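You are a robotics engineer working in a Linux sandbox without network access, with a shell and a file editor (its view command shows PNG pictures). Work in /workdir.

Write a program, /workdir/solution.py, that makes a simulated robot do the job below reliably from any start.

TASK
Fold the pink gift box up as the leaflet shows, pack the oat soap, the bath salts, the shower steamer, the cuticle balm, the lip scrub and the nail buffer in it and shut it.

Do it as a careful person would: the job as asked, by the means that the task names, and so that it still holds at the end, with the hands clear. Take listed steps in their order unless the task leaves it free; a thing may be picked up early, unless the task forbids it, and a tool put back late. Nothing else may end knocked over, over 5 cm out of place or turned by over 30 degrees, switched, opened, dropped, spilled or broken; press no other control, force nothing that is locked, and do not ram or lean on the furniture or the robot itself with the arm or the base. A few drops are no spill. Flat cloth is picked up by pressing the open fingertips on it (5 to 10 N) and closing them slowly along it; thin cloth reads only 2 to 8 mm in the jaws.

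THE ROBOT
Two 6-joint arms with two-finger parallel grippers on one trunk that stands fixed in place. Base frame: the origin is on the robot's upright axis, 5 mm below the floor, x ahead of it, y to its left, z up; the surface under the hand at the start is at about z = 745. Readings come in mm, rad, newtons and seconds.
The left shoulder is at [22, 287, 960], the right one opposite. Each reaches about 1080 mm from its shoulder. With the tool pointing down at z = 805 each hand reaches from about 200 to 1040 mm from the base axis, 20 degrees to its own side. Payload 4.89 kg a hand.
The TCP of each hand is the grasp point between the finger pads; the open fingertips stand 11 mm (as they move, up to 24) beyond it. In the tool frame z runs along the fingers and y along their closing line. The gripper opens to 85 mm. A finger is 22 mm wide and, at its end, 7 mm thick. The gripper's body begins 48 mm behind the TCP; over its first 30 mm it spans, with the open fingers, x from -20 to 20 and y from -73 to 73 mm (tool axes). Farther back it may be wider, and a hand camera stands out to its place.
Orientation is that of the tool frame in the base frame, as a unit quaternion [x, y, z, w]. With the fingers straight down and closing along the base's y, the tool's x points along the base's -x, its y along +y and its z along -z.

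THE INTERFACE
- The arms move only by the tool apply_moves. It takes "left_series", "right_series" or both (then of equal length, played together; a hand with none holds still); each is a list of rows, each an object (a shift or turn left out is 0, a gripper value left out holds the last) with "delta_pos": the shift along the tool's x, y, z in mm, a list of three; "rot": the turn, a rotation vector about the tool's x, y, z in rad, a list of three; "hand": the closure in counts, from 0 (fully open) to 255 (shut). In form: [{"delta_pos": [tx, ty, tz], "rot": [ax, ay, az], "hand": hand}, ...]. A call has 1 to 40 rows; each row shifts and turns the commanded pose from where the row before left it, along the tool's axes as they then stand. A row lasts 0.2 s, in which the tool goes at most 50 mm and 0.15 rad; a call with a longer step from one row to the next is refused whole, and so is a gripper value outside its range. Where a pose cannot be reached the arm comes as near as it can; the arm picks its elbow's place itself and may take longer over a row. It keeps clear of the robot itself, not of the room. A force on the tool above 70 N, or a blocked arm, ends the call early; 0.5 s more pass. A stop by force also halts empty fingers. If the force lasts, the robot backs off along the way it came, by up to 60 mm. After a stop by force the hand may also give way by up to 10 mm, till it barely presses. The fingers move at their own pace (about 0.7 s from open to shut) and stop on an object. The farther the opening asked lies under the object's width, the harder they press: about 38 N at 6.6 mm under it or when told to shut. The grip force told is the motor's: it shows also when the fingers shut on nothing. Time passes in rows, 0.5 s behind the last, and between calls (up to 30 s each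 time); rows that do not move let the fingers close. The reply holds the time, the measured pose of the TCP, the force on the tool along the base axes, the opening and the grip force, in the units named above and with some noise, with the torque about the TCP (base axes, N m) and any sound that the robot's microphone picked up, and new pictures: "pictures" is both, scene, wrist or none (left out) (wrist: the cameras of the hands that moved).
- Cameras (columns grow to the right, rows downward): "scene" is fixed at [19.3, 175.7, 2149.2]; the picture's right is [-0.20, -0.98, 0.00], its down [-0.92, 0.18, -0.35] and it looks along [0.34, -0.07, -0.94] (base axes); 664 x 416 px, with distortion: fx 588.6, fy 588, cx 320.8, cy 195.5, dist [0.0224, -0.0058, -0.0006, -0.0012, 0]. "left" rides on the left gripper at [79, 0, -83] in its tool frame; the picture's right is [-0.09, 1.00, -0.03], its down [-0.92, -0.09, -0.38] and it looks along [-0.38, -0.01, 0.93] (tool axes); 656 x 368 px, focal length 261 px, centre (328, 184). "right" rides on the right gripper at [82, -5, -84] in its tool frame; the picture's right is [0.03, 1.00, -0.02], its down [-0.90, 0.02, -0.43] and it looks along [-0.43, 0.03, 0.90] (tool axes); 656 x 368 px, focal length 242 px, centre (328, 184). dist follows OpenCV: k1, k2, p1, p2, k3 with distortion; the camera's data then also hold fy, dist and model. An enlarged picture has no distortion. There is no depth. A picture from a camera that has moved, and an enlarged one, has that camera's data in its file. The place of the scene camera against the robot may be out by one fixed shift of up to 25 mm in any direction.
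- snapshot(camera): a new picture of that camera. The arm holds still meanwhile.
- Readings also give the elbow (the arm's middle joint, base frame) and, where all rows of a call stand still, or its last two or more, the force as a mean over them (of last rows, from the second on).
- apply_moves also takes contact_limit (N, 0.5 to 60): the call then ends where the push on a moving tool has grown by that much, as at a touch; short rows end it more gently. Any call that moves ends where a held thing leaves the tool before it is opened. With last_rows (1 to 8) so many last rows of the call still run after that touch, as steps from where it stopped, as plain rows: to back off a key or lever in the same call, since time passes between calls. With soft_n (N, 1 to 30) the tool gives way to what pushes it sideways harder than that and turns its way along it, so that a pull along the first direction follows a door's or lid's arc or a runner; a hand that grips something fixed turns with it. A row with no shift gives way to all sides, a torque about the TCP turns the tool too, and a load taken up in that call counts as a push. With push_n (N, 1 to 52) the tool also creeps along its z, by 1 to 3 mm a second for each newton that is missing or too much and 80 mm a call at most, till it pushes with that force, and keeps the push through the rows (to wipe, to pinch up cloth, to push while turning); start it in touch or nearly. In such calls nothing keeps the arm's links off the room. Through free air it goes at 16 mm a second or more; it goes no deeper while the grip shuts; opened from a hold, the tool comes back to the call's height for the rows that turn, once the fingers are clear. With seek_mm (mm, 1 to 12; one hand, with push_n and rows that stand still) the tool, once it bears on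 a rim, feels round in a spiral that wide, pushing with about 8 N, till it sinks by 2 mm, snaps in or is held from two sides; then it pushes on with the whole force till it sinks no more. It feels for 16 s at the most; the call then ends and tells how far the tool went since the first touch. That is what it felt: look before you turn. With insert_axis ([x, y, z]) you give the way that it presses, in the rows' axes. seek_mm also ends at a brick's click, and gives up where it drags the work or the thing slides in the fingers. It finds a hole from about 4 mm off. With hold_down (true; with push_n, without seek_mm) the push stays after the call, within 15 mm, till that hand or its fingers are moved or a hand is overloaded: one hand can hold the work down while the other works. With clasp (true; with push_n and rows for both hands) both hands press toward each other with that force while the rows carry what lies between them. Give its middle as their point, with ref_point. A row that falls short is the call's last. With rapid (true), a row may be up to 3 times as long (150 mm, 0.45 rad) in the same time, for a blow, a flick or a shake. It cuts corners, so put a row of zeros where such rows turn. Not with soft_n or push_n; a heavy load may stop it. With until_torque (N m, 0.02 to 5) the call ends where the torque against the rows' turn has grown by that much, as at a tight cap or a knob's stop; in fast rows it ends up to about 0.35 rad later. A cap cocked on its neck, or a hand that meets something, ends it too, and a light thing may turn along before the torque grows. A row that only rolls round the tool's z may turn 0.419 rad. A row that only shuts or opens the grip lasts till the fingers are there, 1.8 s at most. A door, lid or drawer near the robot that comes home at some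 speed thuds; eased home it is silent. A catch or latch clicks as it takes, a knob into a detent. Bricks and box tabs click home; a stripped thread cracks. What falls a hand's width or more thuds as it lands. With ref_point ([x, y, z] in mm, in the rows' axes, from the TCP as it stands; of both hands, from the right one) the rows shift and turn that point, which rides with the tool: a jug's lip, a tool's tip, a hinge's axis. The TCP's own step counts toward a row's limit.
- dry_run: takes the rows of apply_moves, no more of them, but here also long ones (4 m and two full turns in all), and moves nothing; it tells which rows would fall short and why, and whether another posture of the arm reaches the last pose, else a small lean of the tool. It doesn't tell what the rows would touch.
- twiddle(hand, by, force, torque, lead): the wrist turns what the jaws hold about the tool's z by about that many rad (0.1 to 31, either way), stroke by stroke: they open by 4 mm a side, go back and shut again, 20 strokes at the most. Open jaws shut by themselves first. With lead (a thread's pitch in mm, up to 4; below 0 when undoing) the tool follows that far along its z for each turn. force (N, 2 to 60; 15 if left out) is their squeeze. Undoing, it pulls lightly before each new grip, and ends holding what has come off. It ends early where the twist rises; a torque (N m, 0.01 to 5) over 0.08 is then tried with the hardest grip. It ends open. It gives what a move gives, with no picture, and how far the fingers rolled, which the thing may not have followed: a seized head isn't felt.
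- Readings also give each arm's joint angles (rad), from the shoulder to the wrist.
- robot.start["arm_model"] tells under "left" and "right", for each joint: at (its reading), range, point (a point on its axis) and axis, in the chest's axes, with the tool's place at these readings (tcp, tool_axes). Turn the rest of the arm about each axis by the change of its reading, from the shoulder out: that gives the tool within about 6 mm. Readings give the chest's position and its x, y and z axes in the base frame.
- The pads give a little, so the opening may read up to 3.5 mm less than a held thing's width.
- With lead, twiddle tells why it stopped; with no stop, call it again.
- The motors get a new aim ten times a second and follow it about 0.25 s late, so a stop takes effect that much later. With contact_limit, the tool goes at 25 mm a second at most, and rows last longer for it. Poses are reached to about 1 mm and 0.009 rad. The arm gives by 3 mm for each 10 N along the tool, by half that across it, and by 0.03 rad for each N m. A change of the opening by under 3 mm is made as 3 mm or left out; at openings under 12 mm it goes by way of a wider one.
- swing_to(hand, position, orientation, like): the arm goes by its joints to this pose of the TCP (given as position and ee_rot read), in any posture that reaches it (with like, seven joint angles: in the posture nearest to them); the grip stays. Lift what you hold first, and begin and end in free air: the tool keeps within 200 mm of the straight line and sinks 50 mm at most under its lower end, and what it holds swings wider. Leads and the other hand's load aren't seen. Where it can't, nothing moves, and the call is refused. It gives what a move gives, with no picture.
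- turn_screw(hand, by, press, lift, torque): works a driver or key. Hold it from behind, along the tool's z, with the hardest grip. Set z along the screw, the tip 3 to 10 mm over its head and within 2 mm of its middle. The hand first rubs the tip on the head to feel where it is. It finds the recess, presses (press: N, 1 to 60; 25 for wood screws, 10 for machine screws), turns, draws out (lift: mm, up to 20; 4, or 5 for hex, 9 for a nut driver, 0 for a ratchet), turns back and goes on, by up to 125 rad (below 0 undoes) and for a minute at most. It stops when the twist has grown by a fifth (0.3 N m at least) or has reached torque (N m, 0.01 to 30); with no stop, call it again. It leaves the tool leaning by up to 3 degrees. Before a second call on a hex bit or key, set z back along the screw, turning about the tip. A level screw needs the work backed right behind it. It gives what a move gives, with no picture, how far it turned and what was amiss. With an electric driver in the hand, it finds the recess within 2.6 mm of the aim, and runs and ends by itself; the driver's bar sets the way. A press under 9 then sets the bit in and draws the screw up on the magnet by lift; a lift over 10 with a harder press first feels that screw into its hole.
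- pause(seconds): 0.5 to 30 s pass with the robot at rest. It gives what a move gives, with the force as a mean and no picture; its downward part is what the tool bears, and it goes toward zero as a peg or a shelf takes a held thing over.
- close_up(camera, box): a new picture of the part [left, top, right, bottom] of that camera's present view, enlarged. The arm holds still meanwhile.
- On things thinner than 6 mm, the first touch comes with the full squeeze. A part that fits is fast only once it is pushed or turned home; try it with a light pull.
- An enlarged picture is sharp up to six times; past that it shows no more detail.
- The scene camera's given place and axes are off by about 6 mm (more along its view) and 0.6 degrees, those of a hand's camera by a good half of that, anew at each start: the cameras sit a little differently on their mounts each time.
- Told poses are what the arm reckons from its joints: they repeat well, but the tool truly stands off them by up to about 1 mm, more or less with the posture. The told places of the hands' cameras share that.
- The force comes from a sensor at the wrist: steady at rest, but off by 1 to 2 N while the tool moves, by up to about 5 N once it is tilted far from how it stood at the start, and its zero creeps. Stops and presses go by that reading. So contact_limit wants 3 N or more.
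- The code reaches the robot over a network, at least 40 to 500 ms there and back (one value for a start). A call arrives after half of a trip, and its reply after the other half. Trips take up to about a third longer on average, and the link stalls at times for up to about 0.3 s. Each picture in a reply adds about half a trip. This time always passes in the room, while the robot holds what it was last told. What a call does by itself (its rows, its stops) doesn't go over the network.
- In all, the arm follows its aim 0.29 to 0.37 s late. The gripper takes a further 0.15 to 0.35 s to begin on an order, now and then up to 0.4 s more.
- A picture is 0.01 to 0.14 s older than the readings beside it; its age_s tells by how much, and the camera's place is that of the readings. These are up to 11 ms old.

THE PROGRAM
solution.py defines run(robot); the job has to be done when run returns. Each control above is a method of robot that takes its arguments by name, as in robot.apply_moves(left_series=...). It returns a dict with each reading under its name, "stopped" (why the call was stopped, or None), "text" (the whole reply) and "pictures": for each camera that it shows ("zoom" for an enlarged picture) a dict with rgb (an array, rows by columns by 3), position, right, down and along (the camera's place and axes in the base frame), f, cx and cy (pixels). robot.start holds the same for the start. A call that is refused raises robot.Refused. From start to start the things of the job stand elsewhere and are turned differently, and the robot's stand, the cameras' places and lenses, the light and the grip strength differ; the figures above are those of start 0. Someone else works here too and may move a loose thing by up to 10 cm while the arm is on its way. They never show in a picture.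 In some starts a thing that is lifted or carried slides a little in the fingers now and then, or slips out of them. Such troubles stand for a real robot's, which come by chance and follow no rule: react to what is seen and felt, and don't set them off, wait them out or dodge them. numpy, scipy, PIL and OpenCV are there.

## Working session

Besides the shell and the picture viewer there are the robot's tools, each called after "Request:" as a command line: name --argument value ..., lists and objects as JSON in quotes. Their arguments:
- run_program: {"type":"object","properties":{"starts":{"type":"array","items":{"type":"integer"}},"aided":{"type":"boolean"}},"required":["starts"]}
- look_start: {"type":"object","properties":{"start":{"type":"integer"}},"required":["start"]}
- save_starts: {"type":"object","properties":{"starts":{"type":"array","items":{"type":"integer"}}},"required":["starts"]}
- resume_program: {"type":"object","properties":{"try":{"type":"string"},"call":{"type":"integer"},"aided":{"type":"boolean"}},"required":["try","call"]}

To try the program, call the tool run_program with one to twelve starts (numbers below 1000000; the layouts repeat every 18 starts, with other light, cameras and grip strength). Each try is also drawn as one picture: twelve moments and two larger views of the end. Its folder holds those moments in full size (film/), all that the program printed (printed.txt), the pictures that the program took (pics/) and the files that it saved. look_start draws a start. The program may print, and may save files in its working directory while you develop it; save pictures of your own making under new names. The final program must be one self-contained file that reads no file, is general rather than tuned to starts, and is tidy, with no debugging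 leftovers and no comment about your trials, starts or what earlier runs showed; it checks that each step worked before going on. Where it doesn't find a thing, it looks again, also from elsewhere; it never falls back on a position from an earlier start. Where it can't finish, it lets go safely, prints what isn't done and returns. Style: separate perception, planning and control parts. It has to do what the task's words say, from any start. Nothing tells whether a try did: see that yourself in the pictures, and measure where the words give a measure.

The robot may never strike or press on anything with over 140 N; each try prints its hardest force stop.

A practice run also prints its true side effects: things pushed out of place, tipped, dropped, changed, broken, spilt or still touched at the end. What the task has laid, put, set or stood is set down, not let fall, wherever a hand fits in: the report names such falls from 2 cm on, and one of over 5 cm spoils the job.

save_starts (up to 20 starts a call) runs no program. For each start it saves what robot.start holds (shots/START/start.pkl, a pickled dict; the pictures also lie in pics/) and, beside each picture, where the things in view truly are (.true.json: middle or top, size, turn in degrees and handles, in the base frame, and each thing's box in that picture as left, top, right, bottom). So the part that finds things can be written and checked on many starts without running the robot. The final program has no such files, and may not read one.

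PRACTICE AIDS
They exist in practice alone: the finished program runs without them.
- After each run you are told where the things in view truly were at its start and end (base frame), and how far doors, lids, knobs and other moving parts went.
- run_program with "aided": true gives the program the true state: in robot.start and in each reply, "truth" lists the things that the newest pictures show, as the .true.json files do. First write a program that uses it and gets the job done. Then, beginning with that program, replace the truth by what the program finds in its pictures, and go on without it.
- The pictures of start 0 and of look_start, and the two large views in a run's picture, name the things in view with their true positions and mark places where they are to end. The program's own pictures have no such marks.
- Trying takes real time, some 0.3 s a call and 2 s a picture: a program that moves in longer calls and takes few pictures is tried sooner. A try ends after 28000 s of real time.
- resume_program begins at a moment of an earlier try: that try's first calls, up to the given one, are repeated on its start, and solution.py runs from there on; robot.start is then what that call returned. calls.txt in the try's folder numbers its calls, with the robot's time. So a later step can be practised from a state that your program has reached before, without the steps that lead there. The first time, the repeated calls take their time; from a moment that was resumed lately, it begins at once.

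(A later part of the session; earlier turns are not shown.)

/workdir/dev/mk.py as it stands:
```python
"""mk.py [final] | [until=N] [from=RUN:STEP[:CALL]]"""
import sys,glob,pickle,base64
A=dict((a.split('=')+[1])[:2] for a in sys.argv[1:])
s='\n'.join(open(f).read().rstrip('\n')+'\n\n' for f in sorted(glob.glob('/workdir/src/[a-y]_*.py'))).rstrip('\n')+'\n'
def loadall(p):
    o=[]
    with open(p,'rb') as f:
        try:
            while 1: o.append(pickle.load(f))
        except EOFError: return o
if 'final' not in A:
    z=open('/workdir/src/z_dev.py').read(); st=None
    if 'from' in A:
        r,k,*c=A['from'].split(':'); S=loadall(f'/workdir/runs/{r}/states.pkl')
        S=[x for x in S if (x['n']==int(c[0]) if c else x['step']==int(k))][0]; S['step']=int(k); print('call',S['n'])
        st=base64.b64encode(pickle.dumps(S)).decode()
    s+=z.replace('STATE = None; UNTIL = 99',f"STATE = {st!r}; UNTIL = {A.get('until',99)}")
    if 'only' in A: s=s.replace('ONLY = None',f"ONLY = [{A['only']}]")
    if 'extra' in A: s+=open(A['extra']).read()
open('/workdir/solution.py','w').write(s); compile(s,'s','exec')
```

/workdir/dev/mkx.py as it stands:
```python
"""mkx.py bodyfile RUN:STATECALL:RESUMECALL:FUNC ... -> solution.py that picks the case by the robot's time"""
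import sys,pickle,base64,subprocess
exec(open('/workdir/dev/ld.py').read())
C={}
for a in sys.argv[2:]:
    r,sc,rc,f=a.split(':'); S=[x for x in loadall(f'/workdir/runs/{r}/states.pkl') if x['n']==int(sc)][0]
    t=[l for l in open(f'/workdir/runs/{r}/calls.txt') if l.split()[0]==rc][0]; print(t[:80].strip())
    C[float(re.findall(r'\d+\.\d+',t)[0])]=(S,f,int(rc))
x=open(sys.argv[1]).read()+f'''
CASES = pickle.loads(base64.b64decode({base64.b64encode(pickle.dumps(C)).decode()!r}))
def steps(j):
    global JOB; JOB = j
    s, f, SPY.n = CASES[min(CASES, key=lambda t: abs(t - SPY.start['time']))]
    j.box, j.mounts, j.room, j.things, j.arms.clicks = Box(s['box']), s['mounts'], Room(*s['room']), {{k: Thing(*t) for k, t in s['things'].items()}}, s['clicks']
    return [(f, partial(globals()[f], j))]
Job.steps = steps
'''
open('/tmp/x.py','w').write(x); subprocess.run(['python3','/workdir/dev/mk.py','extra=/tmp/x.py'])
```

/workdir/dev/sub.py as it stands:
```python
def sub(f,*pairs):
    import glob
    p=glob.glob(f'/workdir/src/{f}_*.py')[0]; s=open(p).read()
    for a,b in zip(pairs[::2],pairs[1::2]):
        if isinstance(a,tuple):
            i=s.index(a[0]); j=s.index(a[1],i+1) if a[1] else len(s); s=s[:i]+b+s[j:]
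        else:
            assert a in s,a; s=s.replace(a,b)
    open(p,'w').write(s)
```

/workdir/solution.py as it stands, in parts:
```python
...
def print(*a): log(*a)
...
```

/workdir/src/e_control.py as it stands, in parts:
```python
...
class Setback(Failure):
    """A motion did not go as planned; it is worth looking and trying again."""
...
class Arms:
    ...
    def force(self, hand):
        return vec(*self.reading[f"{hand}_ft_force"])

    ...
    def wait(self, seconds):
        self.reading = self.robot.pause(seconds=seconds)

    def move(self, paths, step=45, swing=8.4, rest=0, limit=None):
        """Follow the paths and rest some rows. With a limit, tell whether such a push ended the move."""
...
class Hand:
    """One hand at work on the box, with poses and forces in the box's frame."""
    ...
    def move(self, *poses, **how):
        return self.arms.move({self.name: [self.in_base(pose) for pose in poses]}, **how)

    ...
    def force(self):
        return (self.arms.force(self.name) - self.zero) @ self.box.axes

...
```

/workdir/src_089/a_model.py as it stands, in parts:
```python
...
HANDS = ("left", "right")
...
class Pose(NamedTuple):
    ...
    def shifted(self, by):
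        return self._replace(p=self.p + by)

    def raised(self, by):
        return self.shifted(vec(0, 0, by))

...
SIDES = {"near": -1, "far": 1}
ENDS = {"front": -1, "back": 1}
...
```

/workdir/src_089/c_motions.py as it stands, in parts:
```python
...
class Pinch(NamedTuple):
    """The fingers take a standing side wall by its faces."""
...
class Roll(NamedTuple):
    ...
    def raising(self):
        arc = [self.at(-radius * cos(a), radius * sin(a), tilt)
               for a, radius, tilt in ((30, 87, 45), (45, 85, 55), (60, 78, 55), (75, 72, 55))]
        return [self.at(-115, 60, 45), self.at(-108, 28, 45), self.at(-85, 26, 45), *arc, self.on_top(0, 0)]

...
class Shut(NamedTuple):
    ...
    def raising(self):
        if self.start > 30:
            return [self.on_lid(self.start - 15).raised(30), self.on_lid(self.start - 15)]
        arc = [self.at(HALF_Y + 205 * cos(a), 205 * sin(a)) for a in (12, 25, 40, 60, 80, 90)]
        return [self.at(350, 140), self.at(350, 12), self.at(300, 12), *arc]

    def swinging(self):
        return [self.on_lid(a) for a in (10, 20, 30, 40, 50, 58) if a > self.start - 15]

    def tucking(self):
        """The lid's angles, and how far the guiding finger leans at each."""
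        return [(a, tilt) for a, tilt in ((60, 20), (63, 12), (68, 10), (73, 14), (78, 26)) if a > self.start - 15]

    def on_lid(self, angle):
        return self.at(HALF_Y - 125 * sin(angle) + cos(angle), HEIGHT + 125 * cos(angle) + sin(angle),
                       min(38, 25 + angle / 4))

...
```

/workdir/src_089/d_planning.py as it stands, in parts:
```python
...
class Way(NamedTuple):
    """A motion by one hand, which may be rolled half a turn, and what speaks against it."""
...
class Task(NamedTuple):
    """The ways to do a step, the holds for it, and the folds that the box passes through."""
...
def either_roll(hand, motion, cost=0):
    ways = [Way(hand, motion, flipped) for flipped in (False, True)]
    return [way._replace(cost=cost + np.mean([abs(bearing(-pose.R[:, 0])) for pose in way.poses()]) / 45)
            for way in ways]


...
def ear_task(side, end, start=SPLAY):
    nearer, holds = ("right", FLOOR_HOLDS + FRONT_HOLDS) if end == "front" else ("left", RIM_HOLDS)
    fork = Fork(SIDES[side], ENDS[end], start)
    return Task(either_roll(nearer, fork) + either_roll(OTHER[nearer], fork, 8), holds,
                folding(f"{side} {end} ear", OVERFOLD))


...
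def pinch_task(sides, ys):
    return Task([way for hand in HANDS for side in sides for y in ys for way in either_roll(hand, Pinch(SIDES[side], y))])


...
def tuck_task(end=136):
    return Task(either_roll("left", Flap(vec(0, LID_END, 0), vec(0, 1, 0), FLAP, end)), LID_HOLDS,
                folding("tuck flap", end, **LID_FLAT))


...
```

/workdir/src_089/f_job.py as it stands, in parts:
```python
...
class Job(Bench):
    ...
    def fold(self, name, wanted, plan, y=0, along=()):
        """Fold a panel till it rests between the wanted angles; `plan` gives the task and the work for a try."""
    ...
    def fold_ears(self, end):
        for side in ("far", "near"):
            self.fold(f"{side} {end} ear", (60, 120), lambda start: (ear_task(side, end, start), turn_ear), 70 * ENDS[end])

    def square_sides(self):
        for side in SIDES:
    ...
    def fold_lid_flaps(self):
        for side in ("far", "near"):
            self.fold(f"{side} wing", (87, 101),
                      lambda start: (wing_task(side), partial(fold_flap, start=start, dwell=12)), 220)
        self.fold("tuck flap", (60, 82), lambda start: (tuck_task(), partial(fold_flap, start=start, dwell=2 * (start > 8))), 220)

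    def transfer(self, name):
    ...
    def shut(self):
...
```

```bash
cd /workdir && cat src/b_perception.py
```

```text
# ====================================================================== perception

class View:
    """A picture from a hand's camera, with that camera's place."""

    def __init__(self, hand, picture, mount, box):
        self.hand = hand
        self.f, self.middle = picture["f"], vec(picture["cx"] - 0.5, picture["cy"] - 0.5)
        self.told = vec(*picture["position"]), np.column_stack([picture[k] for k in ("right", "down", "along")])
        self.correct(mount)
        self.rgb = cv2.GaussianBlur(np.asarray(picture["rgb"], np.float32), (0, 0), 0.8)
        red, green, blue = np.moveaxis(np.log(self.rgb + 6), -1, 0)
        pinkness = red + 0.5 * blue - 1.5 * green
        beside = self.silhouette(box.faces()) == 0
        beside |= beside.mean() < 0.02
        white = np.percentile(self.rgb[beside, 1], 90)
        lit = beside & (self.rgb[..., 1] > 0.6 * white)
        table = np.percentile(pinkness[lit], 30, method="nearest")
        self.table = np.median(self.rgb[lit & (abs(pinkness - table) < 0.05)], axis=0)
        self.dark = self.rgb.max(axis=-1) < 0.33 * np.percentile(self.rgb[..., 1], 90)
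        card = np.percentile(pinkness[~self.dark], 95)
        self.pink = (pinkness > table + np.clip((card - table) / 2, 0.07, 0.16)) & ~self.dark
        self.excess = self.rgb @ (vec(1, -1.5, 0.5) / self.table).astype(np.float32)
        self.evidence = np.where(self.dark, 0, np.where(self.pink, 1, -1)).astype(np.float32)

    def correct(self, mount):
        """Allow for the camera's turn and shift on its mount."""
        position, axes = self.told
        self.position, self.axes = position + axes @ mount[3:], axes @ turn(mount[:3])

    def project(self, points):
        q = (points - self.position) @ self.axes
        return self.middle + self.f * q[..., :2] / np.maximum(q[..., 2:], 10)

    def shadow(self, points, z):
        """Where the lines of sight through the points meet the level z."""
        rays = points - self.position
        return self.position + rays * (z - self.position[2]) / np.minimum(rays[..., 2:], -1e-3)

    def on_level(self, pixels, z):
        rays = np.column_stack([(pixels - self.middle) / self.f, np.ones(len(pixels))])
        return self.shadow(self.position + rays @ self.axes.T, z)

    def silhouette(self, faces):
        return fill(self.rgb.shape[:2], [self.project(face) for face in faces])


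def fill(shape, polygons):
    mask = np.zeros(shape, np.uint8)
    for polygon in polygons:
        cv2.fillPoly(mask, [np.round(polygon * 16).astype(np.int32)], 1, shift=4)
    return mask


def sample(image, pixels, outside=0.0):
    """The image's values at these (column, row) places."""
    at = np.asarray(pixels, np.float32)
    grid = at if at.ndim == 3 else at[:, None]
    values = cv2.remap(np.asarray(image, np.float32), grid, None, cv2.INTER_LINEAR, borderValue=(outside,) * 3)
    return values if at.ndim == 3 else values[:, 0]


def level_grid(middle, z, radius, step):
    """Points on a level, with x along the columns and y along the rows."""
    x, y = np.meshgrid(*[np.arange(-radius, radius + step / 2, step)] * 2)
    return np.stack([x + middle[0], y + middle[1], np.full_like(x, z)], axis=-1)


def search_box(view, box, radius, turns):
    """The place within that radius and those turns where the box covers the pink best."""
    step, size = 5.0, 460
    evidence = sample(view.evidence, view.project(level_grid(box.origin, box["z"], radius + size, step)))
    best, found = -np.inf, box
    for by in turns:
        turned = box.but({"yaw": box["yaw"] + by})
        shadows = [(view.shadow(face, box["z"]) - box.origin + size)[:, :2] / step for face in turned.faces()]
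        inside = fill((int(2 * size / step) + 1,) * 2, shadows).astype(np.float32)
        template = 2 * inside - cv2.dilate(inside, np.ones((11, 11)))
        _, score, _, at = cv2.minMaxLoc(cv2.matchTemplate(evidence, template, cv2.TM_CCORR))
        if score > best:
            best, found = score, turned.but(zip("xy", box.origin[:2] + vec(*at) * step - radius))
    return found


def search_fold(view, box, name, low, high):
    """The fold of one panel, as it is or between those angles, with which the box covers the pink best."""
    def score(angle):
        mask = view.silhouette(box.but({name: angle}).faces())
        return view.evidence[mask > 0].sum() - 0.3 * abs(angle - box[name])

    return box.but({name: max(box[name], *np.arange(low, high + 1, 2.0), key=score)})


class Match(NamedTuple):
    """Points of the box's outline and the pink edge that a view shows at each."""
    view: View
    index: np.ndarray
    pixels: np.ndarray
    normals: np.ndarray
    expected: int

    def errors(self, points):
        return np.sum((self.view.project(points[self.index]) - self.pixels) * self.normals, axis=1)


def match_outline(view, box, reach):
    """Look for the pink's edge within `reach` pixels of each point on the box's silhouette."""
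    points, directions = box.edges()
    pixels = view.project(points)
    normals = (view.project(points + directions) - pixels) @ [[0, 1], [-1, 0]]
    normals /= np.maximum(np.linalg.norm(normals, axis=1, keepdims=True), 1e-6)
    mask = view.silhouette(box.faces())
    normals[sample(mask, pixels + 3 * normals) > 0.5] *= -1
    outer = pixels[:, None] + normals[:, None] * vec(2, 4, 6)[:, None]
    index = np.flatnonzero((sample(mask | view.dark, outer, 1).max(axis=1) < 0.3)
                           & (sample(mask & ~view.dark, pixels - 3 * normals) > 0.7))
    if len(index) == 0:
        return Match(view, index, pixels[index], normals[index], 0)
    pixels, normals = pixels[index], normals[index]
    offsets = np.arange(-reach, reach + 0.1, 0.5)

    def across(image, shift):
        return sample(image, pixels[:, None] + normals[:, None] * (offsets + shift)[:, None])

    drop = across(view.excess, -1) - across(view.excess, 1)
    edge = (across(view.evidence, -2.5) > 0.5) & (across(view.evidence, 3) < -0.5) & (drop > 0.015)
    peak = np.argmax(np.where(edge, drop * (1 - 0.5 * abs(offsets) / reach), 0), axis=1)
    weights = np.maximum(drop, 1e-6) ** 2 * (abs(offsets - offsets[peak, None]) <= 1.5)
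    found = pixels + normals * (weights @ offsets / weights.sum(axis=1))[:, None]
    good = edge.any(axis=1)
    return Match(view, index[good], found[good], normals[good], len(index))


class Fit(NamedTuple):
    box: Box
    mounts: dict
    points: int
    share: float

    @property
    def good(self):
        return self.points >= 40 and self.share >= 0.6


MOUNT_SPREAD = vec(0.4, 0.4, 0.4, 4, 4, 4)


def fit_outline(views, box, spreads, mounts=None):
    """Fit the figures named in `spreads` to the views, and the cameras' mounts if given."""
    names, hands = list(spreads), list(mounts or ())
    prior = np.concatenate([[box[name] for name in names], np.zeros(6 * len(hands))])
    spread = np.concatenate([list(spreads.values())] + [MOUNT_SPREAD] * len(hands))
    values = np.concatenate([prior[:len(names)]] + [mounts[hand] for hand in hands])

    def unpack(v):
        fitted = dict(zip(hands, v[len(names):].reshape(-1, 6)))
        for view in views:
            if view.hand in fitted:
                view.correct(fitted[view.hand])
        return box.but(zip(names, v)), fitted

    def errors(v, matches):
        points = unpack(v)[0].edges()[0]
        return np.concatenate([match.errors(points) for match in matches])

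    def residuals(v, matches):
        e = errors(v, matches)
        return np.concatenate([np.sign(e) * np.sqrt(np.log1p(e ** 2)), (v - prior) / spread])

    for reach in (14, 8, 4):
        matches = [match_outline(view, unpack(values)[0], reach) for view in views]
        values = least_squares(residuals, values, args=(matches,), x_scale=spread, max_nfev=15).x
    near = int(np.sum(abs(errors(values, matches)) < 2))
    return Fit(*unpack(values), near, near / max(1, sum(match.expected for match in matches)))


def locate(view, box, sought):
    """Fit the box's place and folds to a view from above; `sought` gives ranges for uncertain folds."""
    def fit_from(guess):
        spreads = {name: 6 if "ear" in name else 1.5 for name in guess.loose()}
        spreads.update(dict.fromkeys(sought, 12), x=10, y=10, yaw=3)
        rough = fit_outline([view], guess, spreads).box
        guess = box.but({key: rough[key] for key in ("x", "y", "yaw", *sought)})
        for name, (low, high) in sought.items():
            guess = search_fold(view, guess.but({name: box[name]}), name, low, high)
        return fit_outline([view], guess, spreads)

    fit = fit_from(box)
    if fit.share < 0.85:
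        fit = max(fit, fit_from(search_box(view, box, 130, range(-40, 41, 2))), key=lambda f: f.share)
    return fit


def free_depth(views, box):
    """The x up to which the table is free behind the blank: the leaflet's pink drawings stand there."""
    own = max(face[:, 0].max() for face in box.faces())
    nearest = own + 170
    for view in views:
        rows, columns = np.nonzero(cv2.erode(view.pink.astype(np.uint8), np.ones((3, 3))))
        x, y, _ = view.on_level(np.column_stack([columns, rows]), box["z"] + 15).T
        x = np.sort(x[(x > own + 10) & (abs(y - box["y"]) < 300)])
        if len(x) > 20:
            nearest = min(nearest, x[20])
    return max(own, nearest - 45)


def near_edge(views, box):
    """The table's edge toward the robot: the line x = x0 + slope * y across which the views change most."""
    xs, ys = np.meshgrid(np.arange(-400.0, -60), np.arange(-300.0, 450, 8))
    slopes, scores = np.arange(-0.35, 0.351, 0.01), []
    for slope in slopes:
        grid, total, count = box.origin + np.dstack([xs + slope * ys, ys, 0 * xs]), 0, 20
        for view in views:
            pixels = view.project(grid)
            shade = np.log(sample(view.rgb, pixels) / view.table + 0.04)
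            usable = sample(~view.pink, pixels) > 0.99
            usable = usable[:, 4:] & usable[:, :-4] & (shade[:, 4:].max(axis=-1) > -1)
            step = np.linalg.norm(shade[:, 4:] - shade[:, :-4], axis=-1)
            total, count = total + (usable * step / (step + 0.15)).sum(axis=0), count + usable.sum(axis=0)
        scores.append(total / count)
    if np.max(scores) < 0.5:
        return Room.around(box).near
    row, column = np.unravel_index(np.argmax(scores), np.shape(scores))
    return box["x"] + xs[0, column + 2] - slopes[row] * box["y"], slopes[row]


class TopView:
    """A view redrawn as from straight above, at the level of the things' tops."""
    STEP = 1.5

    def __init__(self, view, middle, z, radius):
        grid = level_grid(middle, z, radius, self.STEP)
        self.corner = grid[0, 0]
        pixels = view.project(grid)
        self.seen = cv2.erode(sample(np.ones_like(view.evidence), pixels), np.ones((7, 7))) > 0.99
        self.shade = np.log(sample(view.rgb / view.table, pixels) + 0.04)
        dx, dy = (cv2.Sobel(self.shade, -1, i, 1 - i) for i in (1, 0))
        self.tensor = np.dstack([(a * b).sum(axis=-1) * self.seen for a, b in ((dx, dx), (dx, dy), (dy, dy))])

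    def cells(self, points):
        return (points - self.corner)[..., :2] / self.STEP

    @staticmethod
    def edge(tensor, normals):
        """From 0 to 1: how plainly the picture changes across, and not along, an outline."""
        x, y = normals[..., 0], normals[..., 1]
        across = tensor[..., 0] * x * x + 2 * tensor[..., 1] * x * y + tensor[..., 2] * y * y
        strength = np.sqrt(np.maximum(4 * across - 3 * (tensor[..., 0] + tensor[..., 2]), 0))
        return strength / (strength + 0.8)

    def likeness(self, kind, faint):
        """From 0 to 1: how well each cell's colour suits the kind, counting from that share of its depth."""
        chroma = self.shade[..., [0, 2]] - self.shade[..., [1]]
        full = np.linalg.norm(kind.colour)
        along, aside = np.moveaxis(chroma @ rz(bearing(vec(*kind.colour)))[:2, :2], -1, 0)
        hue = np.exp(-(aside / (0.09 + 0.24 * abs(along))) ** 2)
        depth = np.clip((along / full - faint) / (0.5 - faint), 0, 1) * np.clip((1.6 * full + 0.2 - along) / 0.12, 0, 1)
        light = np.clip((self.shade.max(axis=-1) + 0.5) / 0.4, 0, 1)
        return (hue * depth * light * self.seen).astype(np.float32)

    def glare(self, kind):
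        """Strong light washes a top's colour out; the paler the kind, the likelier it is to be that one."""
        bright = np.clip((self.shade.min(axis=-1) - 0.06) / 0.1, 0, 1)
        too_red = np.clip((self.shade[..., 0] - self.shade[..., 1] - max(kind.colour[0], 0.05)) / 0.04, 0, 1)
        return bright * (1 - too_red) * np.clip(0.17 / np.linalg.norm(kind.colour), 0.5, 1)


def spot_thing(tops, name, trust):
    """For each cell, how well a thing of that name fits there at its best turn, and that turn.

    Its top has sharp edges all round and the right colour or a glare, and that colour ends there.
    Any colour counts for as much as `trust`.
    """
    def patch(outline):
        return fill((65, 65), [outline[:, :2] / step + 32]).astype(np.float32)

    def mean_over(image, kernel):
        return cv2.filter2D(image, -1, kernel / kernel.sum())

    kind, step = KINDS[name], TopView.STEP
    yaws = vec(0) if kind.round else np.arange(0, 90 if kind.width == kind.length else 180, 10.0)
    scores, counts = 0, 0
    for top in tops:
        pale = np.maximum(top.likeness(kind, 0), np.maximum(top.glare(kind), trust))
        deep, edges, layers = top.likeness(kind, 0.38), {}, []
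        for yaw in yaws:
            points, normals = Thing(name, np.zeros(3), yaw, 1, 0).rim()
            runs = np.zeros((4,) + pale.shape, np.float32)
            for i, (cell, normal) in enumerate(zip(np.round(points / step).astype(int), normals)):
                key = round(bearing(normal)) % 180
                if key not in edges:
                    edges[key] = cv2.dilate(top.edge(top.tensor, normal).astype(np.float32), np.ones((3, 3)))
                runs[i // 8] += np.roll(edges[key], (-cell[1], -cell[0]), (0, 1)) / 8
            colour = mean_over(pale, patch(points))
            around = mean_over(deep, patch(points + 14 * normals) - patch(points + 6 * normals))
            layers.append(runs.prod(axis=0) ** 0.25 * colour * np.clip(1.2 - 2 * around, 0, 1))
        whole = cv2.erode(top.seen.astype(np.uint8), np.ones((31, 31)))
        scores, counts = scores + np.array(layers) * whole, counts + whole
    scores = scores / np.maximum(counts, 1)
    return scores.max(axis=0), yaws[scores.argmax(axis=0)]


def refine_thing(tops, thing):
    """Climb to the place, turn and size at which the top's rim lies on the sharpest edges."""
    def sharpness(t):
        points, normals = t.rim()
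        return sum(top.edge(sample(top.tensor, top.cells(points)), normals).sum() for top in tops)

    for size in (2, 2, 1, 1, 1, 0.5, 0.5):
        changes = size * np.vstack([np.zeros(4), np.eye(4), -np.eye(4)])
        thing = max((thing._replace(top=thing.top + (dx, dy, 0), yaw=thing.yaw + 2 * by,
                                    scale=np.clip(thing.scale + 0.03 * grow, 0.88, 1.12))
                     for dx, dy, by, grow in changes), key=sharpness)
    return thing


def find_things(views, names, middle, level, radius, trust=0.0):
    """The things of these names that lie on that level, within `radius` of `middle`."""
    z = level + np.mean([KINDS[name].height for name in names])
    tops = [TopView(view, middle, z, radius + 40) for view in views]
    grid = level_grid(middle, z, radius + 40, TopView.STEP)
    free = np.linalg.norm(grid[..., :2] - middle[:2], axis=-1) <= radius
    maps, found = {name: spot_thing(tops, name, trust) for name in names}, {}
    while maps:
        name = max(maps, key=lambda n: (maps[n][0] * free).max())
        scores, yaws = maps.pop(name)
        cell = np.unravel_index((scores * free).argmax(), free.shape)
        if scores[cell] * free[cell] < (0.2 if trust else 0.3):
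            break
        found[name] = refine_thing(tops, Thing(name, grid[cell], yaws[cell], 1.0, scores[cell]))
        free &= np.linalg.norm(grid - grid[cell], axis=-1) > 28
    return found
```

```bash
cd /workdir; python3 dev/mk.py final; awk 'length>120{print FILENAME": "FNR": "length}' src/[a-y]*.py; python3 - <<'E'
import ast,collections,re
s=open('/workdir/solution.py').read(); t=ast.parse(s)
words=collections.Counter(re.findall(r'[A-Za-z_]\w*',re.sub(r'""".*?"""|#[^\n]*','',s,flags=re.S)))
for n in ast.walk(t):
    if isinstance(n,(ast.FunctionDef,ast.ClassDef)) and words[n.name]<2: print('unused',n.name)
    if isinstance(n,ast.Name) and isinstance(n.ctx,ast.Store) and words[n.id]<2: print('unused var',n.id,n.lineno)
    if isinstance(n,ast.FunctionDef):
        used={x.id for x in ast.walk(n) if isinstance(x,ast.Name) and isinstance(x.ctx,ast.Load)}
        for a in [a.arg for a in n.args.args]+[x.id for x in ast.walk(n) if isinstance(x,ast.Name) and isinstance(x.ctx,ast.Store)]:
            if a not in used and a not in('self','_','cls'): print('unused local',n.name,a)
E
grep -E "STEP 8|Shut" runs/087_start207[36]/log.txt; grep -A12 "STEP 8" runs/087_start2073/log.txt | cut -c1-170
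```

```text
src/d_planning.py: 268: 122
src/f_job.py: 264: 123
src/f_job.py: 290: 130
unused run
runs/087_start2073/log.txt:510@990 STEP 8
runs/087_start2073/log.txt:513@997 Shut left m20 hold[  0. -90.] to-90/20 cam-90
runs/087_start2076/log.txt:533@1033 STEP 8
runs/087_start2076/log.txt:536@1040 Shut left m20 hold[  0. -90.] to-90/20 cam-90
510@990 STEP 8
513@997 look 237 0.96 at[582,243,18] err[0.0,-1.3,0.4] bw=17/19 tf=64 nbe=83/92 fwg=92/92 fbe=93/91
513@997 Shut left m20 hold[  0. -90.] to-90/20 cam-90
516@1005   confirm 145 0.86 ['err[1.6,-1.7,-0.1]']
518@1012   touch right -0.9
534@1054 look 238 0.98 at[583,245,18] err[0.1,1.5,0.0] l=85/93 tf=92 nwg=92/92 nbe=86/91 fwg=92/92 fbe=93/91
534@1054 done: shut the lid
534@1054 STEP 9
534@1054 done: leave the box well on the table
```

```bash
cd /workdir && python3 - <<'E'
exec(open('dev/sub.py').read())
sub('d','''    return Task([way for hand in HANDS for side in sides for y in ys for way in either_roll(hand, Pinch(SIDES[side], y))])
''','''    pinches = [Pinch(SIDES[side], y) for side in sides for y in ys]
    return Task([way for hand in HANDS for pinch in pinches for way in either_roll(hand, pinch)])
''')
sub('f','''            self.fold(f"{side} {end} ear", (60, 120), lambda start: (ear_task(side, end, start), turn_ear), 70 * ENDS[end])
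''','''            self.fold(f"{side} {end} ear", (60, 120),
                      lambda start: (ear_task(side, end, start), turn_ear), 70 * ENDS[end])
''','''        self.fold("tuck flap", (60, 82), lambda start: (tuck_task()''','''        self.fold("tuck flap", (60, 82),
                  lambda start: (tuck_task()''')
E
cat > dev/x_shut.py <<'E'
_shut_lid = shut_lid
def faulty(j, first):
    def once(hand, shut):
        globals()['shut_lid'] = _shut_lid
        first(hand, shut)
    globals()['shut_lid'] = once
    j.shut()
def swung(j):
    def f(hand, shut):
        hand.move(*shut.raising(), step=25); hand.move(shut.raising()[-1], *shut.swinging(), step=15); raise Setback('x')
    faulty(j, f)
def unguided(j):
    def f(hand, shut):
        guide = Hand(hand.arms, hand.box, Way('right', shut)); guide.move(shut.guide(30).shifted((0, -70, 40)))
        hand.move(*shut.raising(), step=25); hand.move(shut.raising()[-1], *shut.swinging(), step=15)
        hand.move(*[shut.on_lid(a) for a, _ in shut.tucking()], step=8)
        for angle in (83, 88, 90):
            hand.move(shut.on_lid(angle), step=4)
            if np.linalg.norm(hand.force()) > 12: break
        hand.arms.wait(12); hand.move(shut.on_lid(90).raised(60), step=15)
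    faulty(j, f)
def half(j):
    def f(hand, shut):
        hand.move(*shut.raising()[:-2], step=25); raise Setback('x')
    faulty(j, f)
E
grep -E "STEP 8" runs/087_start2088/log.txt; python3 dev/mkx.py dev/x_shut.py 087_start2073:510:510:swung 087_start2076:533:533:unguided
```

```text
543@1033 STEP 8
510 989.6 s snapshot
533 1033.0 s snapshot
```

Request:
resume_program --try "087_start2076" --call 533 --aided true

```text
start 2076: the program ran to its end; ended at 1142 s after 39 calls; force stops 0; side effects: none; picture: runs/090_start2076/film.png
truly, at the start (base frame, mm): pink gift box middle [471.0, 97.0, 738.0], turned 1.0 degrees; oat soap middle [409.0, -171.0, 753.0], turned 84.0 degrees; pink gift box inside top [471.0, 98.0, 739.0], turned 1.0 degrees; bath salts middle [410.0, -234.0, 755.0], turned -143.0 degrees; shower steamer middle [474.0, -192.0, 755.0], turned -153.0 degrees; cuticle balm middle [477.0, -263.0, 752.0], turned 123.0 degrees; lip scrub middle [562.0, -191.0, 755.0], turned -54.0 degrees; nail buffer middle [561.0, -248.0, 754.0], turned 106.0 degrees; gift box leaflet middle [800.0, -25.0, 870.0], turned -98.0 degrees; pink gift box right side middle [593.0, 99.0, 738.0], turned to 0.0 degrees (shut 90.0, open 0.0); pink gift box right front ear middle [594.0, -18.0, 738.0], turned to -0.0 degrees (shut 90.0, open 0.0); coral towel middle [645.0, -449.0, 758.0], its own corners [[607.0, -335.0, 743.0], [566.0, -441.0, 743.0], [543.0, -560.0, 744.0], [638.0, -355.0, 779.0]], 29% lying open; pink gift box right back ear middle [591.0, 214.0, 738.0], turned to 0.0 degrees (shut 90.0, open 0.0); pink gift box front wall middle [472.0, -19.0, 738.0], turned to -0.0 degrees (shut 90.0, open 0.0); pink gift box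 wall top middle [473.0, -47.0, 738.0], turned to -0.0 degrees (shut 90.0, open 0.0); pink gift box inner wall middle [473.0, -75.0, 738.0], turned to -0.0 degrees (shut 90.0, open 0.0)
truly, at the end (base frame, mm): pink gift box middle [510.0, 14.0, 738.0], turned 7.0 degrees; oat soap middle [472.0, -18.0, 749.0], turned 97.0 degrees; pink gift box inside top [510.0, 15.0, 739.0], turned 7.0 degrees; bath salts middle [527.0, -11.0, 751.0], turned -83.0 degrees; shower steamer middle [459.0, 39.0, 751.0], turned -173.0 degrees; cuticle balm middle [575.0, -6.0, 748.0], turned 127.0 degrees; lip scrub middle [564.0, 52.0, 751.0], turned -5.0 degrees; nail buffer middle [512.0, 46.0, 750.0], turned 97.0 degrees; pink gift box lid flap middle [520.0, -60.0, 884.0], turned to -14.3 degrees (shut 90.0, open 0.0); gift board middle [490.0, -209.0, 740.0], turned -93.0 degrees; pink gift box wall top middle [521.0, -73.0, 790.0], turned to 88.8 degrees (shut 90.0, open 0.0); pink gift box front wall middle [521.0, -75.0, 764.0], turned to 89.5 degrees (shut 90.0, open 0.0); pink gift box left lid wing middle [418.0, 7.0, 813.0], turned to 92.5 degrees (shut 90.0, open 0.0); coral towel middle [645.0, -449.0, 758.0], its own corners [[607.0, -335.0, 743.0], [566.0, -441.0, 743.0], [543.0, -560.0, 744.0], [638.0, -355.0, 779.0]], 29% lying open; pink gift box lid middle [508.0, 32.0, 830.0], turned to 67.1 degrees (shut 90.0, open 0.0); pink gift box left side middle [415.0, 2.0, 764.0], turned to 90.3 degrees (shut 90.0, open 0.0)
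truly, parts that move: pink gift box right side turns from 90 (shut) to 0 (open) degrees: 0 at the start, 0 to 152.6 on the way, 90 at the end; pink gift box right front ear turns from 90 (shut) to 0 (open) degrees: -0 at the start, -40.4 to 152.2 on the way, 89.6 at the end; pink gift box right back ear turns from 90 (shut) to 0 (open) degrees: 0 at the start, -40.3 to 156.2 on the way, 89.4 at the end; pink gift box front wall turns from 90 (shut) to 0 (open) degrees: -0 at the start, -0 to 90.5 on the way, 89.5 at the end; pink gift box wall top turns from 90 (shut) to 0 (open) degrees: -0 at the start, -0.2 to 101.2 on the way, 88.8 at the end; pink gift box inner wall turns from 90 (shut) to 0 (open) degrees: -0 at the start, -0.6 to 105.9 on the way, 90.4 at the end; pink gift box lid flap turns from 90 (shut) to 0 (open) degrees: 0 at the start, -69.9 to 135 on the way, -14.3 at the end; pink gift box right lid wing turns from 90 (shut) to 0 (open) degrees: 0 at the start, 0 to 154.7 on the way, 92.3 at the end
['554@1095 setback: the box is not where it was\n', '561@1113 setback: the box is not where it was\n', '568@1131 setback: the box is not where it was\n', '571@1139 not done, because the lid springs open: unguided\n']
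```

Request:
resume_program --try "087_start2073" --call 510 --aided true

```text
start 2073: the program ran to its end; ended at 1091 s after 34 calls; force stops 0; side effects: none; picture: runs/091_start2073/film.png
truly, at the start (base frame, mm): pink gift box middle [603.0, 241.0, 743.0], turned 18.0 degrees; oat soap middle [463.0, -218.0, 759.0], turned 126.0 degrees; pink gift box inside top [602.0, 242.0, 744.0], turned 18.0 degrees; bath salts middle [535.0, -243.0, 761.0], turned 15.0 degrees; shower steamer middle [510.0, -69.0, 759.0], turned -5.0 degrees; cuticle balm middle [500.0, -130.0, 757.0], turned -11.0 degrees; lip scrub middle [578.0, -150.0, 760.0], turned 147.0 degrees; nail buffer middle [575.0, -78.0, 758.0], turned 133.0 degrees; pink gift box right side middle [719.0, 278.0, 743.0], turned to 0.0 degrees (shut 90.0, open 0.0); pink gift box back wall middle [567.0, 351.0, 743.0], turned to -0.0 degrees (shut 90.0, open 0.0); pink gift box right back ear middle [683.0, 387.0, 743.0], turned to 0.0 degrees (shut 90.0, open 0.0); pink gift box front wall middle [638.0, 130.0, 743.0], turned to -0.0 degrees (shut 90.0, open 0.0); pink gift box right front ear middle [755.0, 167.0, 743.0], turned to -0.0 degrees (shut 90.0, open 0.0); pink gift box wall top middle [647.0, 104.0, 743.0], turned to -0.0 degrees (shut 90.0, open 0.0); pink gift box left side middle [487.0, 203.0, 743.0], turned to 0.0 degrees (shut 90.0, open 0.0); pink gift box inner wall middle [656.0, 77.0, 743.0], turned to -0.0 degrees (shut 90.0, open 0.0)
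truly, at the end (base frame, mm): gift board middle [520.0, -150.0, 745.0], turned -18.0 degrees; pink gift box back wall middle [555.0, 329.0, 769.0], turned to 87.8 degrees (shut 90.0, open 0.0)
truly, parts that move: pink gift box right side turns from 90 (shut) to 0 (open) degrees: 0 at the start, 0 to 154.4 on the way, 90.3 at the end; pink gift box back wall turns from 90 (shut) to 0 (open) degrees: -0 at the start, -0.1 to 90.5 on the way, 87.8 at the end; pink gift box right back ear turns from 90 (shut) to 0 (open) degrees: 0 at the start, -48 to 155.3 on the way, 91.3 at the end; pink gift box front wall turns from 90 (shut) to 0 (open) degrees: -0 at the start, -0 to 90.6 on the way, 89.5 at the end; pink gift box right front ear turns from 90 (shut) to 0 (open) degrees: -0 at the start, -48.1 to 154 on the way, 89.6 at the end; pink gift box wall top turns from 90 (shut) to 0 (open) degrees: -0 at the start, -0.1 to 102.3 on the way, 88.5 at the end; pink gift box left side turns from 90 (shut) to 0 (open) degrees: 0 at the start, 0 to 154.6 on the way, 90.2 at the end; pink gift box inner wall turns from 90 (shut) to 0 (open) degrees: -0 at the start, -0 to 95.2 on the way, 90.7 at the end
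['519@1016 setback: x\n']
```

```bash
cd /workdir && cut -c1-170 runs/090_*/log.txt | head -30; cut -c1-170 runs/091_*/log.txt | head -30
```

```text
536@1040 look 241 0.96 at[510,13,7] err[-0.3,-2.0,-0.3] bw=18/20 l=0/-2 tf=65 nwg=92 fwg=92/92
536@1040 Shut left m20 hold[  0. -90.] to-90/20 cam-90
539@1048   confirm 138 0.83 ['err[-1.2,-2.7,-0.0]']
550@1085 look 178 0.90 at[509,15,7] err[-0.8,0.8,-0.5] bw=73/85 l=77/67 tf=90/-14 nwg=93/92 fwg=92/92
550@1085 Shut left m20 hold[  0. -90.] to-90/20 cam-90
554@1095 setback: the box is not where it was
557@1103 look 127 0.98 at[509,15,7] err[-1.1,0.7,-0.4] bw=83/85 l=66/67 tf=90/-14 nwg=93/92 fwg=93/92
557@1103 Shut left m20 hold[  0. -90.] to-90/20 cam-90
561@1113 setback: the box is not where it was
564@1121 look 128 0.96 at[508,14,7] err[-1.5,0.6,-0.4] bw=83/85 l=65/67 tf=90/-14 nwg=94/92 fwg=93/92
564@1121 Shut left m20 hold[  0. -90.] to-90/20 cam-90
568@1131 setback: the box is not where it was
571@1139 look 135 0.97 at[509,14,7] err[-1.4,0.5,-0.3] bw=83/85 l=66/67 tf=90/-14 nwg=94/92 fw=88/90 fwg=93/92
571@1139 not done, because the lid springs open: unguided
513@997 look 243 0.96 at[582,243,18] err[0.2,-1.2,0.4] bw=17/19 tf=64 nbe=84/92 fwg=92/92 fbe=93/91
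513@997 Shut left m20 hold[  0. -90.] to-90/20 cam-90
516@1005   confirm 159 0.89 ['err[1.4,-1.7,-0.1]']
519@1016 setback: x
522@1024 look 139 0.72 at[583,240,18] err[1.1,-2.4,-0.1] bw=66/43 l=-1/30 tf=14/69 nwg=98/92 nbe=84/92 fwg=93/92 fbe=93/91
522@1024 Shut left m20 hold[  0. -90.] to-90/20 cam-90
525@1033   confirm 34 0.65 ['err[-4.7,16.4,-0.5]']
527@1047   touch right -2.0
543@1088 look 250 0.98 at[583,245,18] err[0.4,1.5,0.2] l=85/93 tf=92 nwg=98/92 nbe=86/91 fw=92/90 fwg=93/92 fbe=93/91
543@1088 done: swung
```

```bash
cd /workdir; python3 dev/mk.py final && cp -r src src_092 && cp solution.py final_092.py && wc -l solution.py && tail -5 solution.py && python3 -c "import solution"
```

```text
2057 solution.py
        print(f"not done, because {reason}: {'; '.join(name for name, _ in steps)}")
    try:
        job.withdraw()
    except (Failure, robot.Refused) as reason:
        print(f"the hands stay where they are, because {reason}")
```

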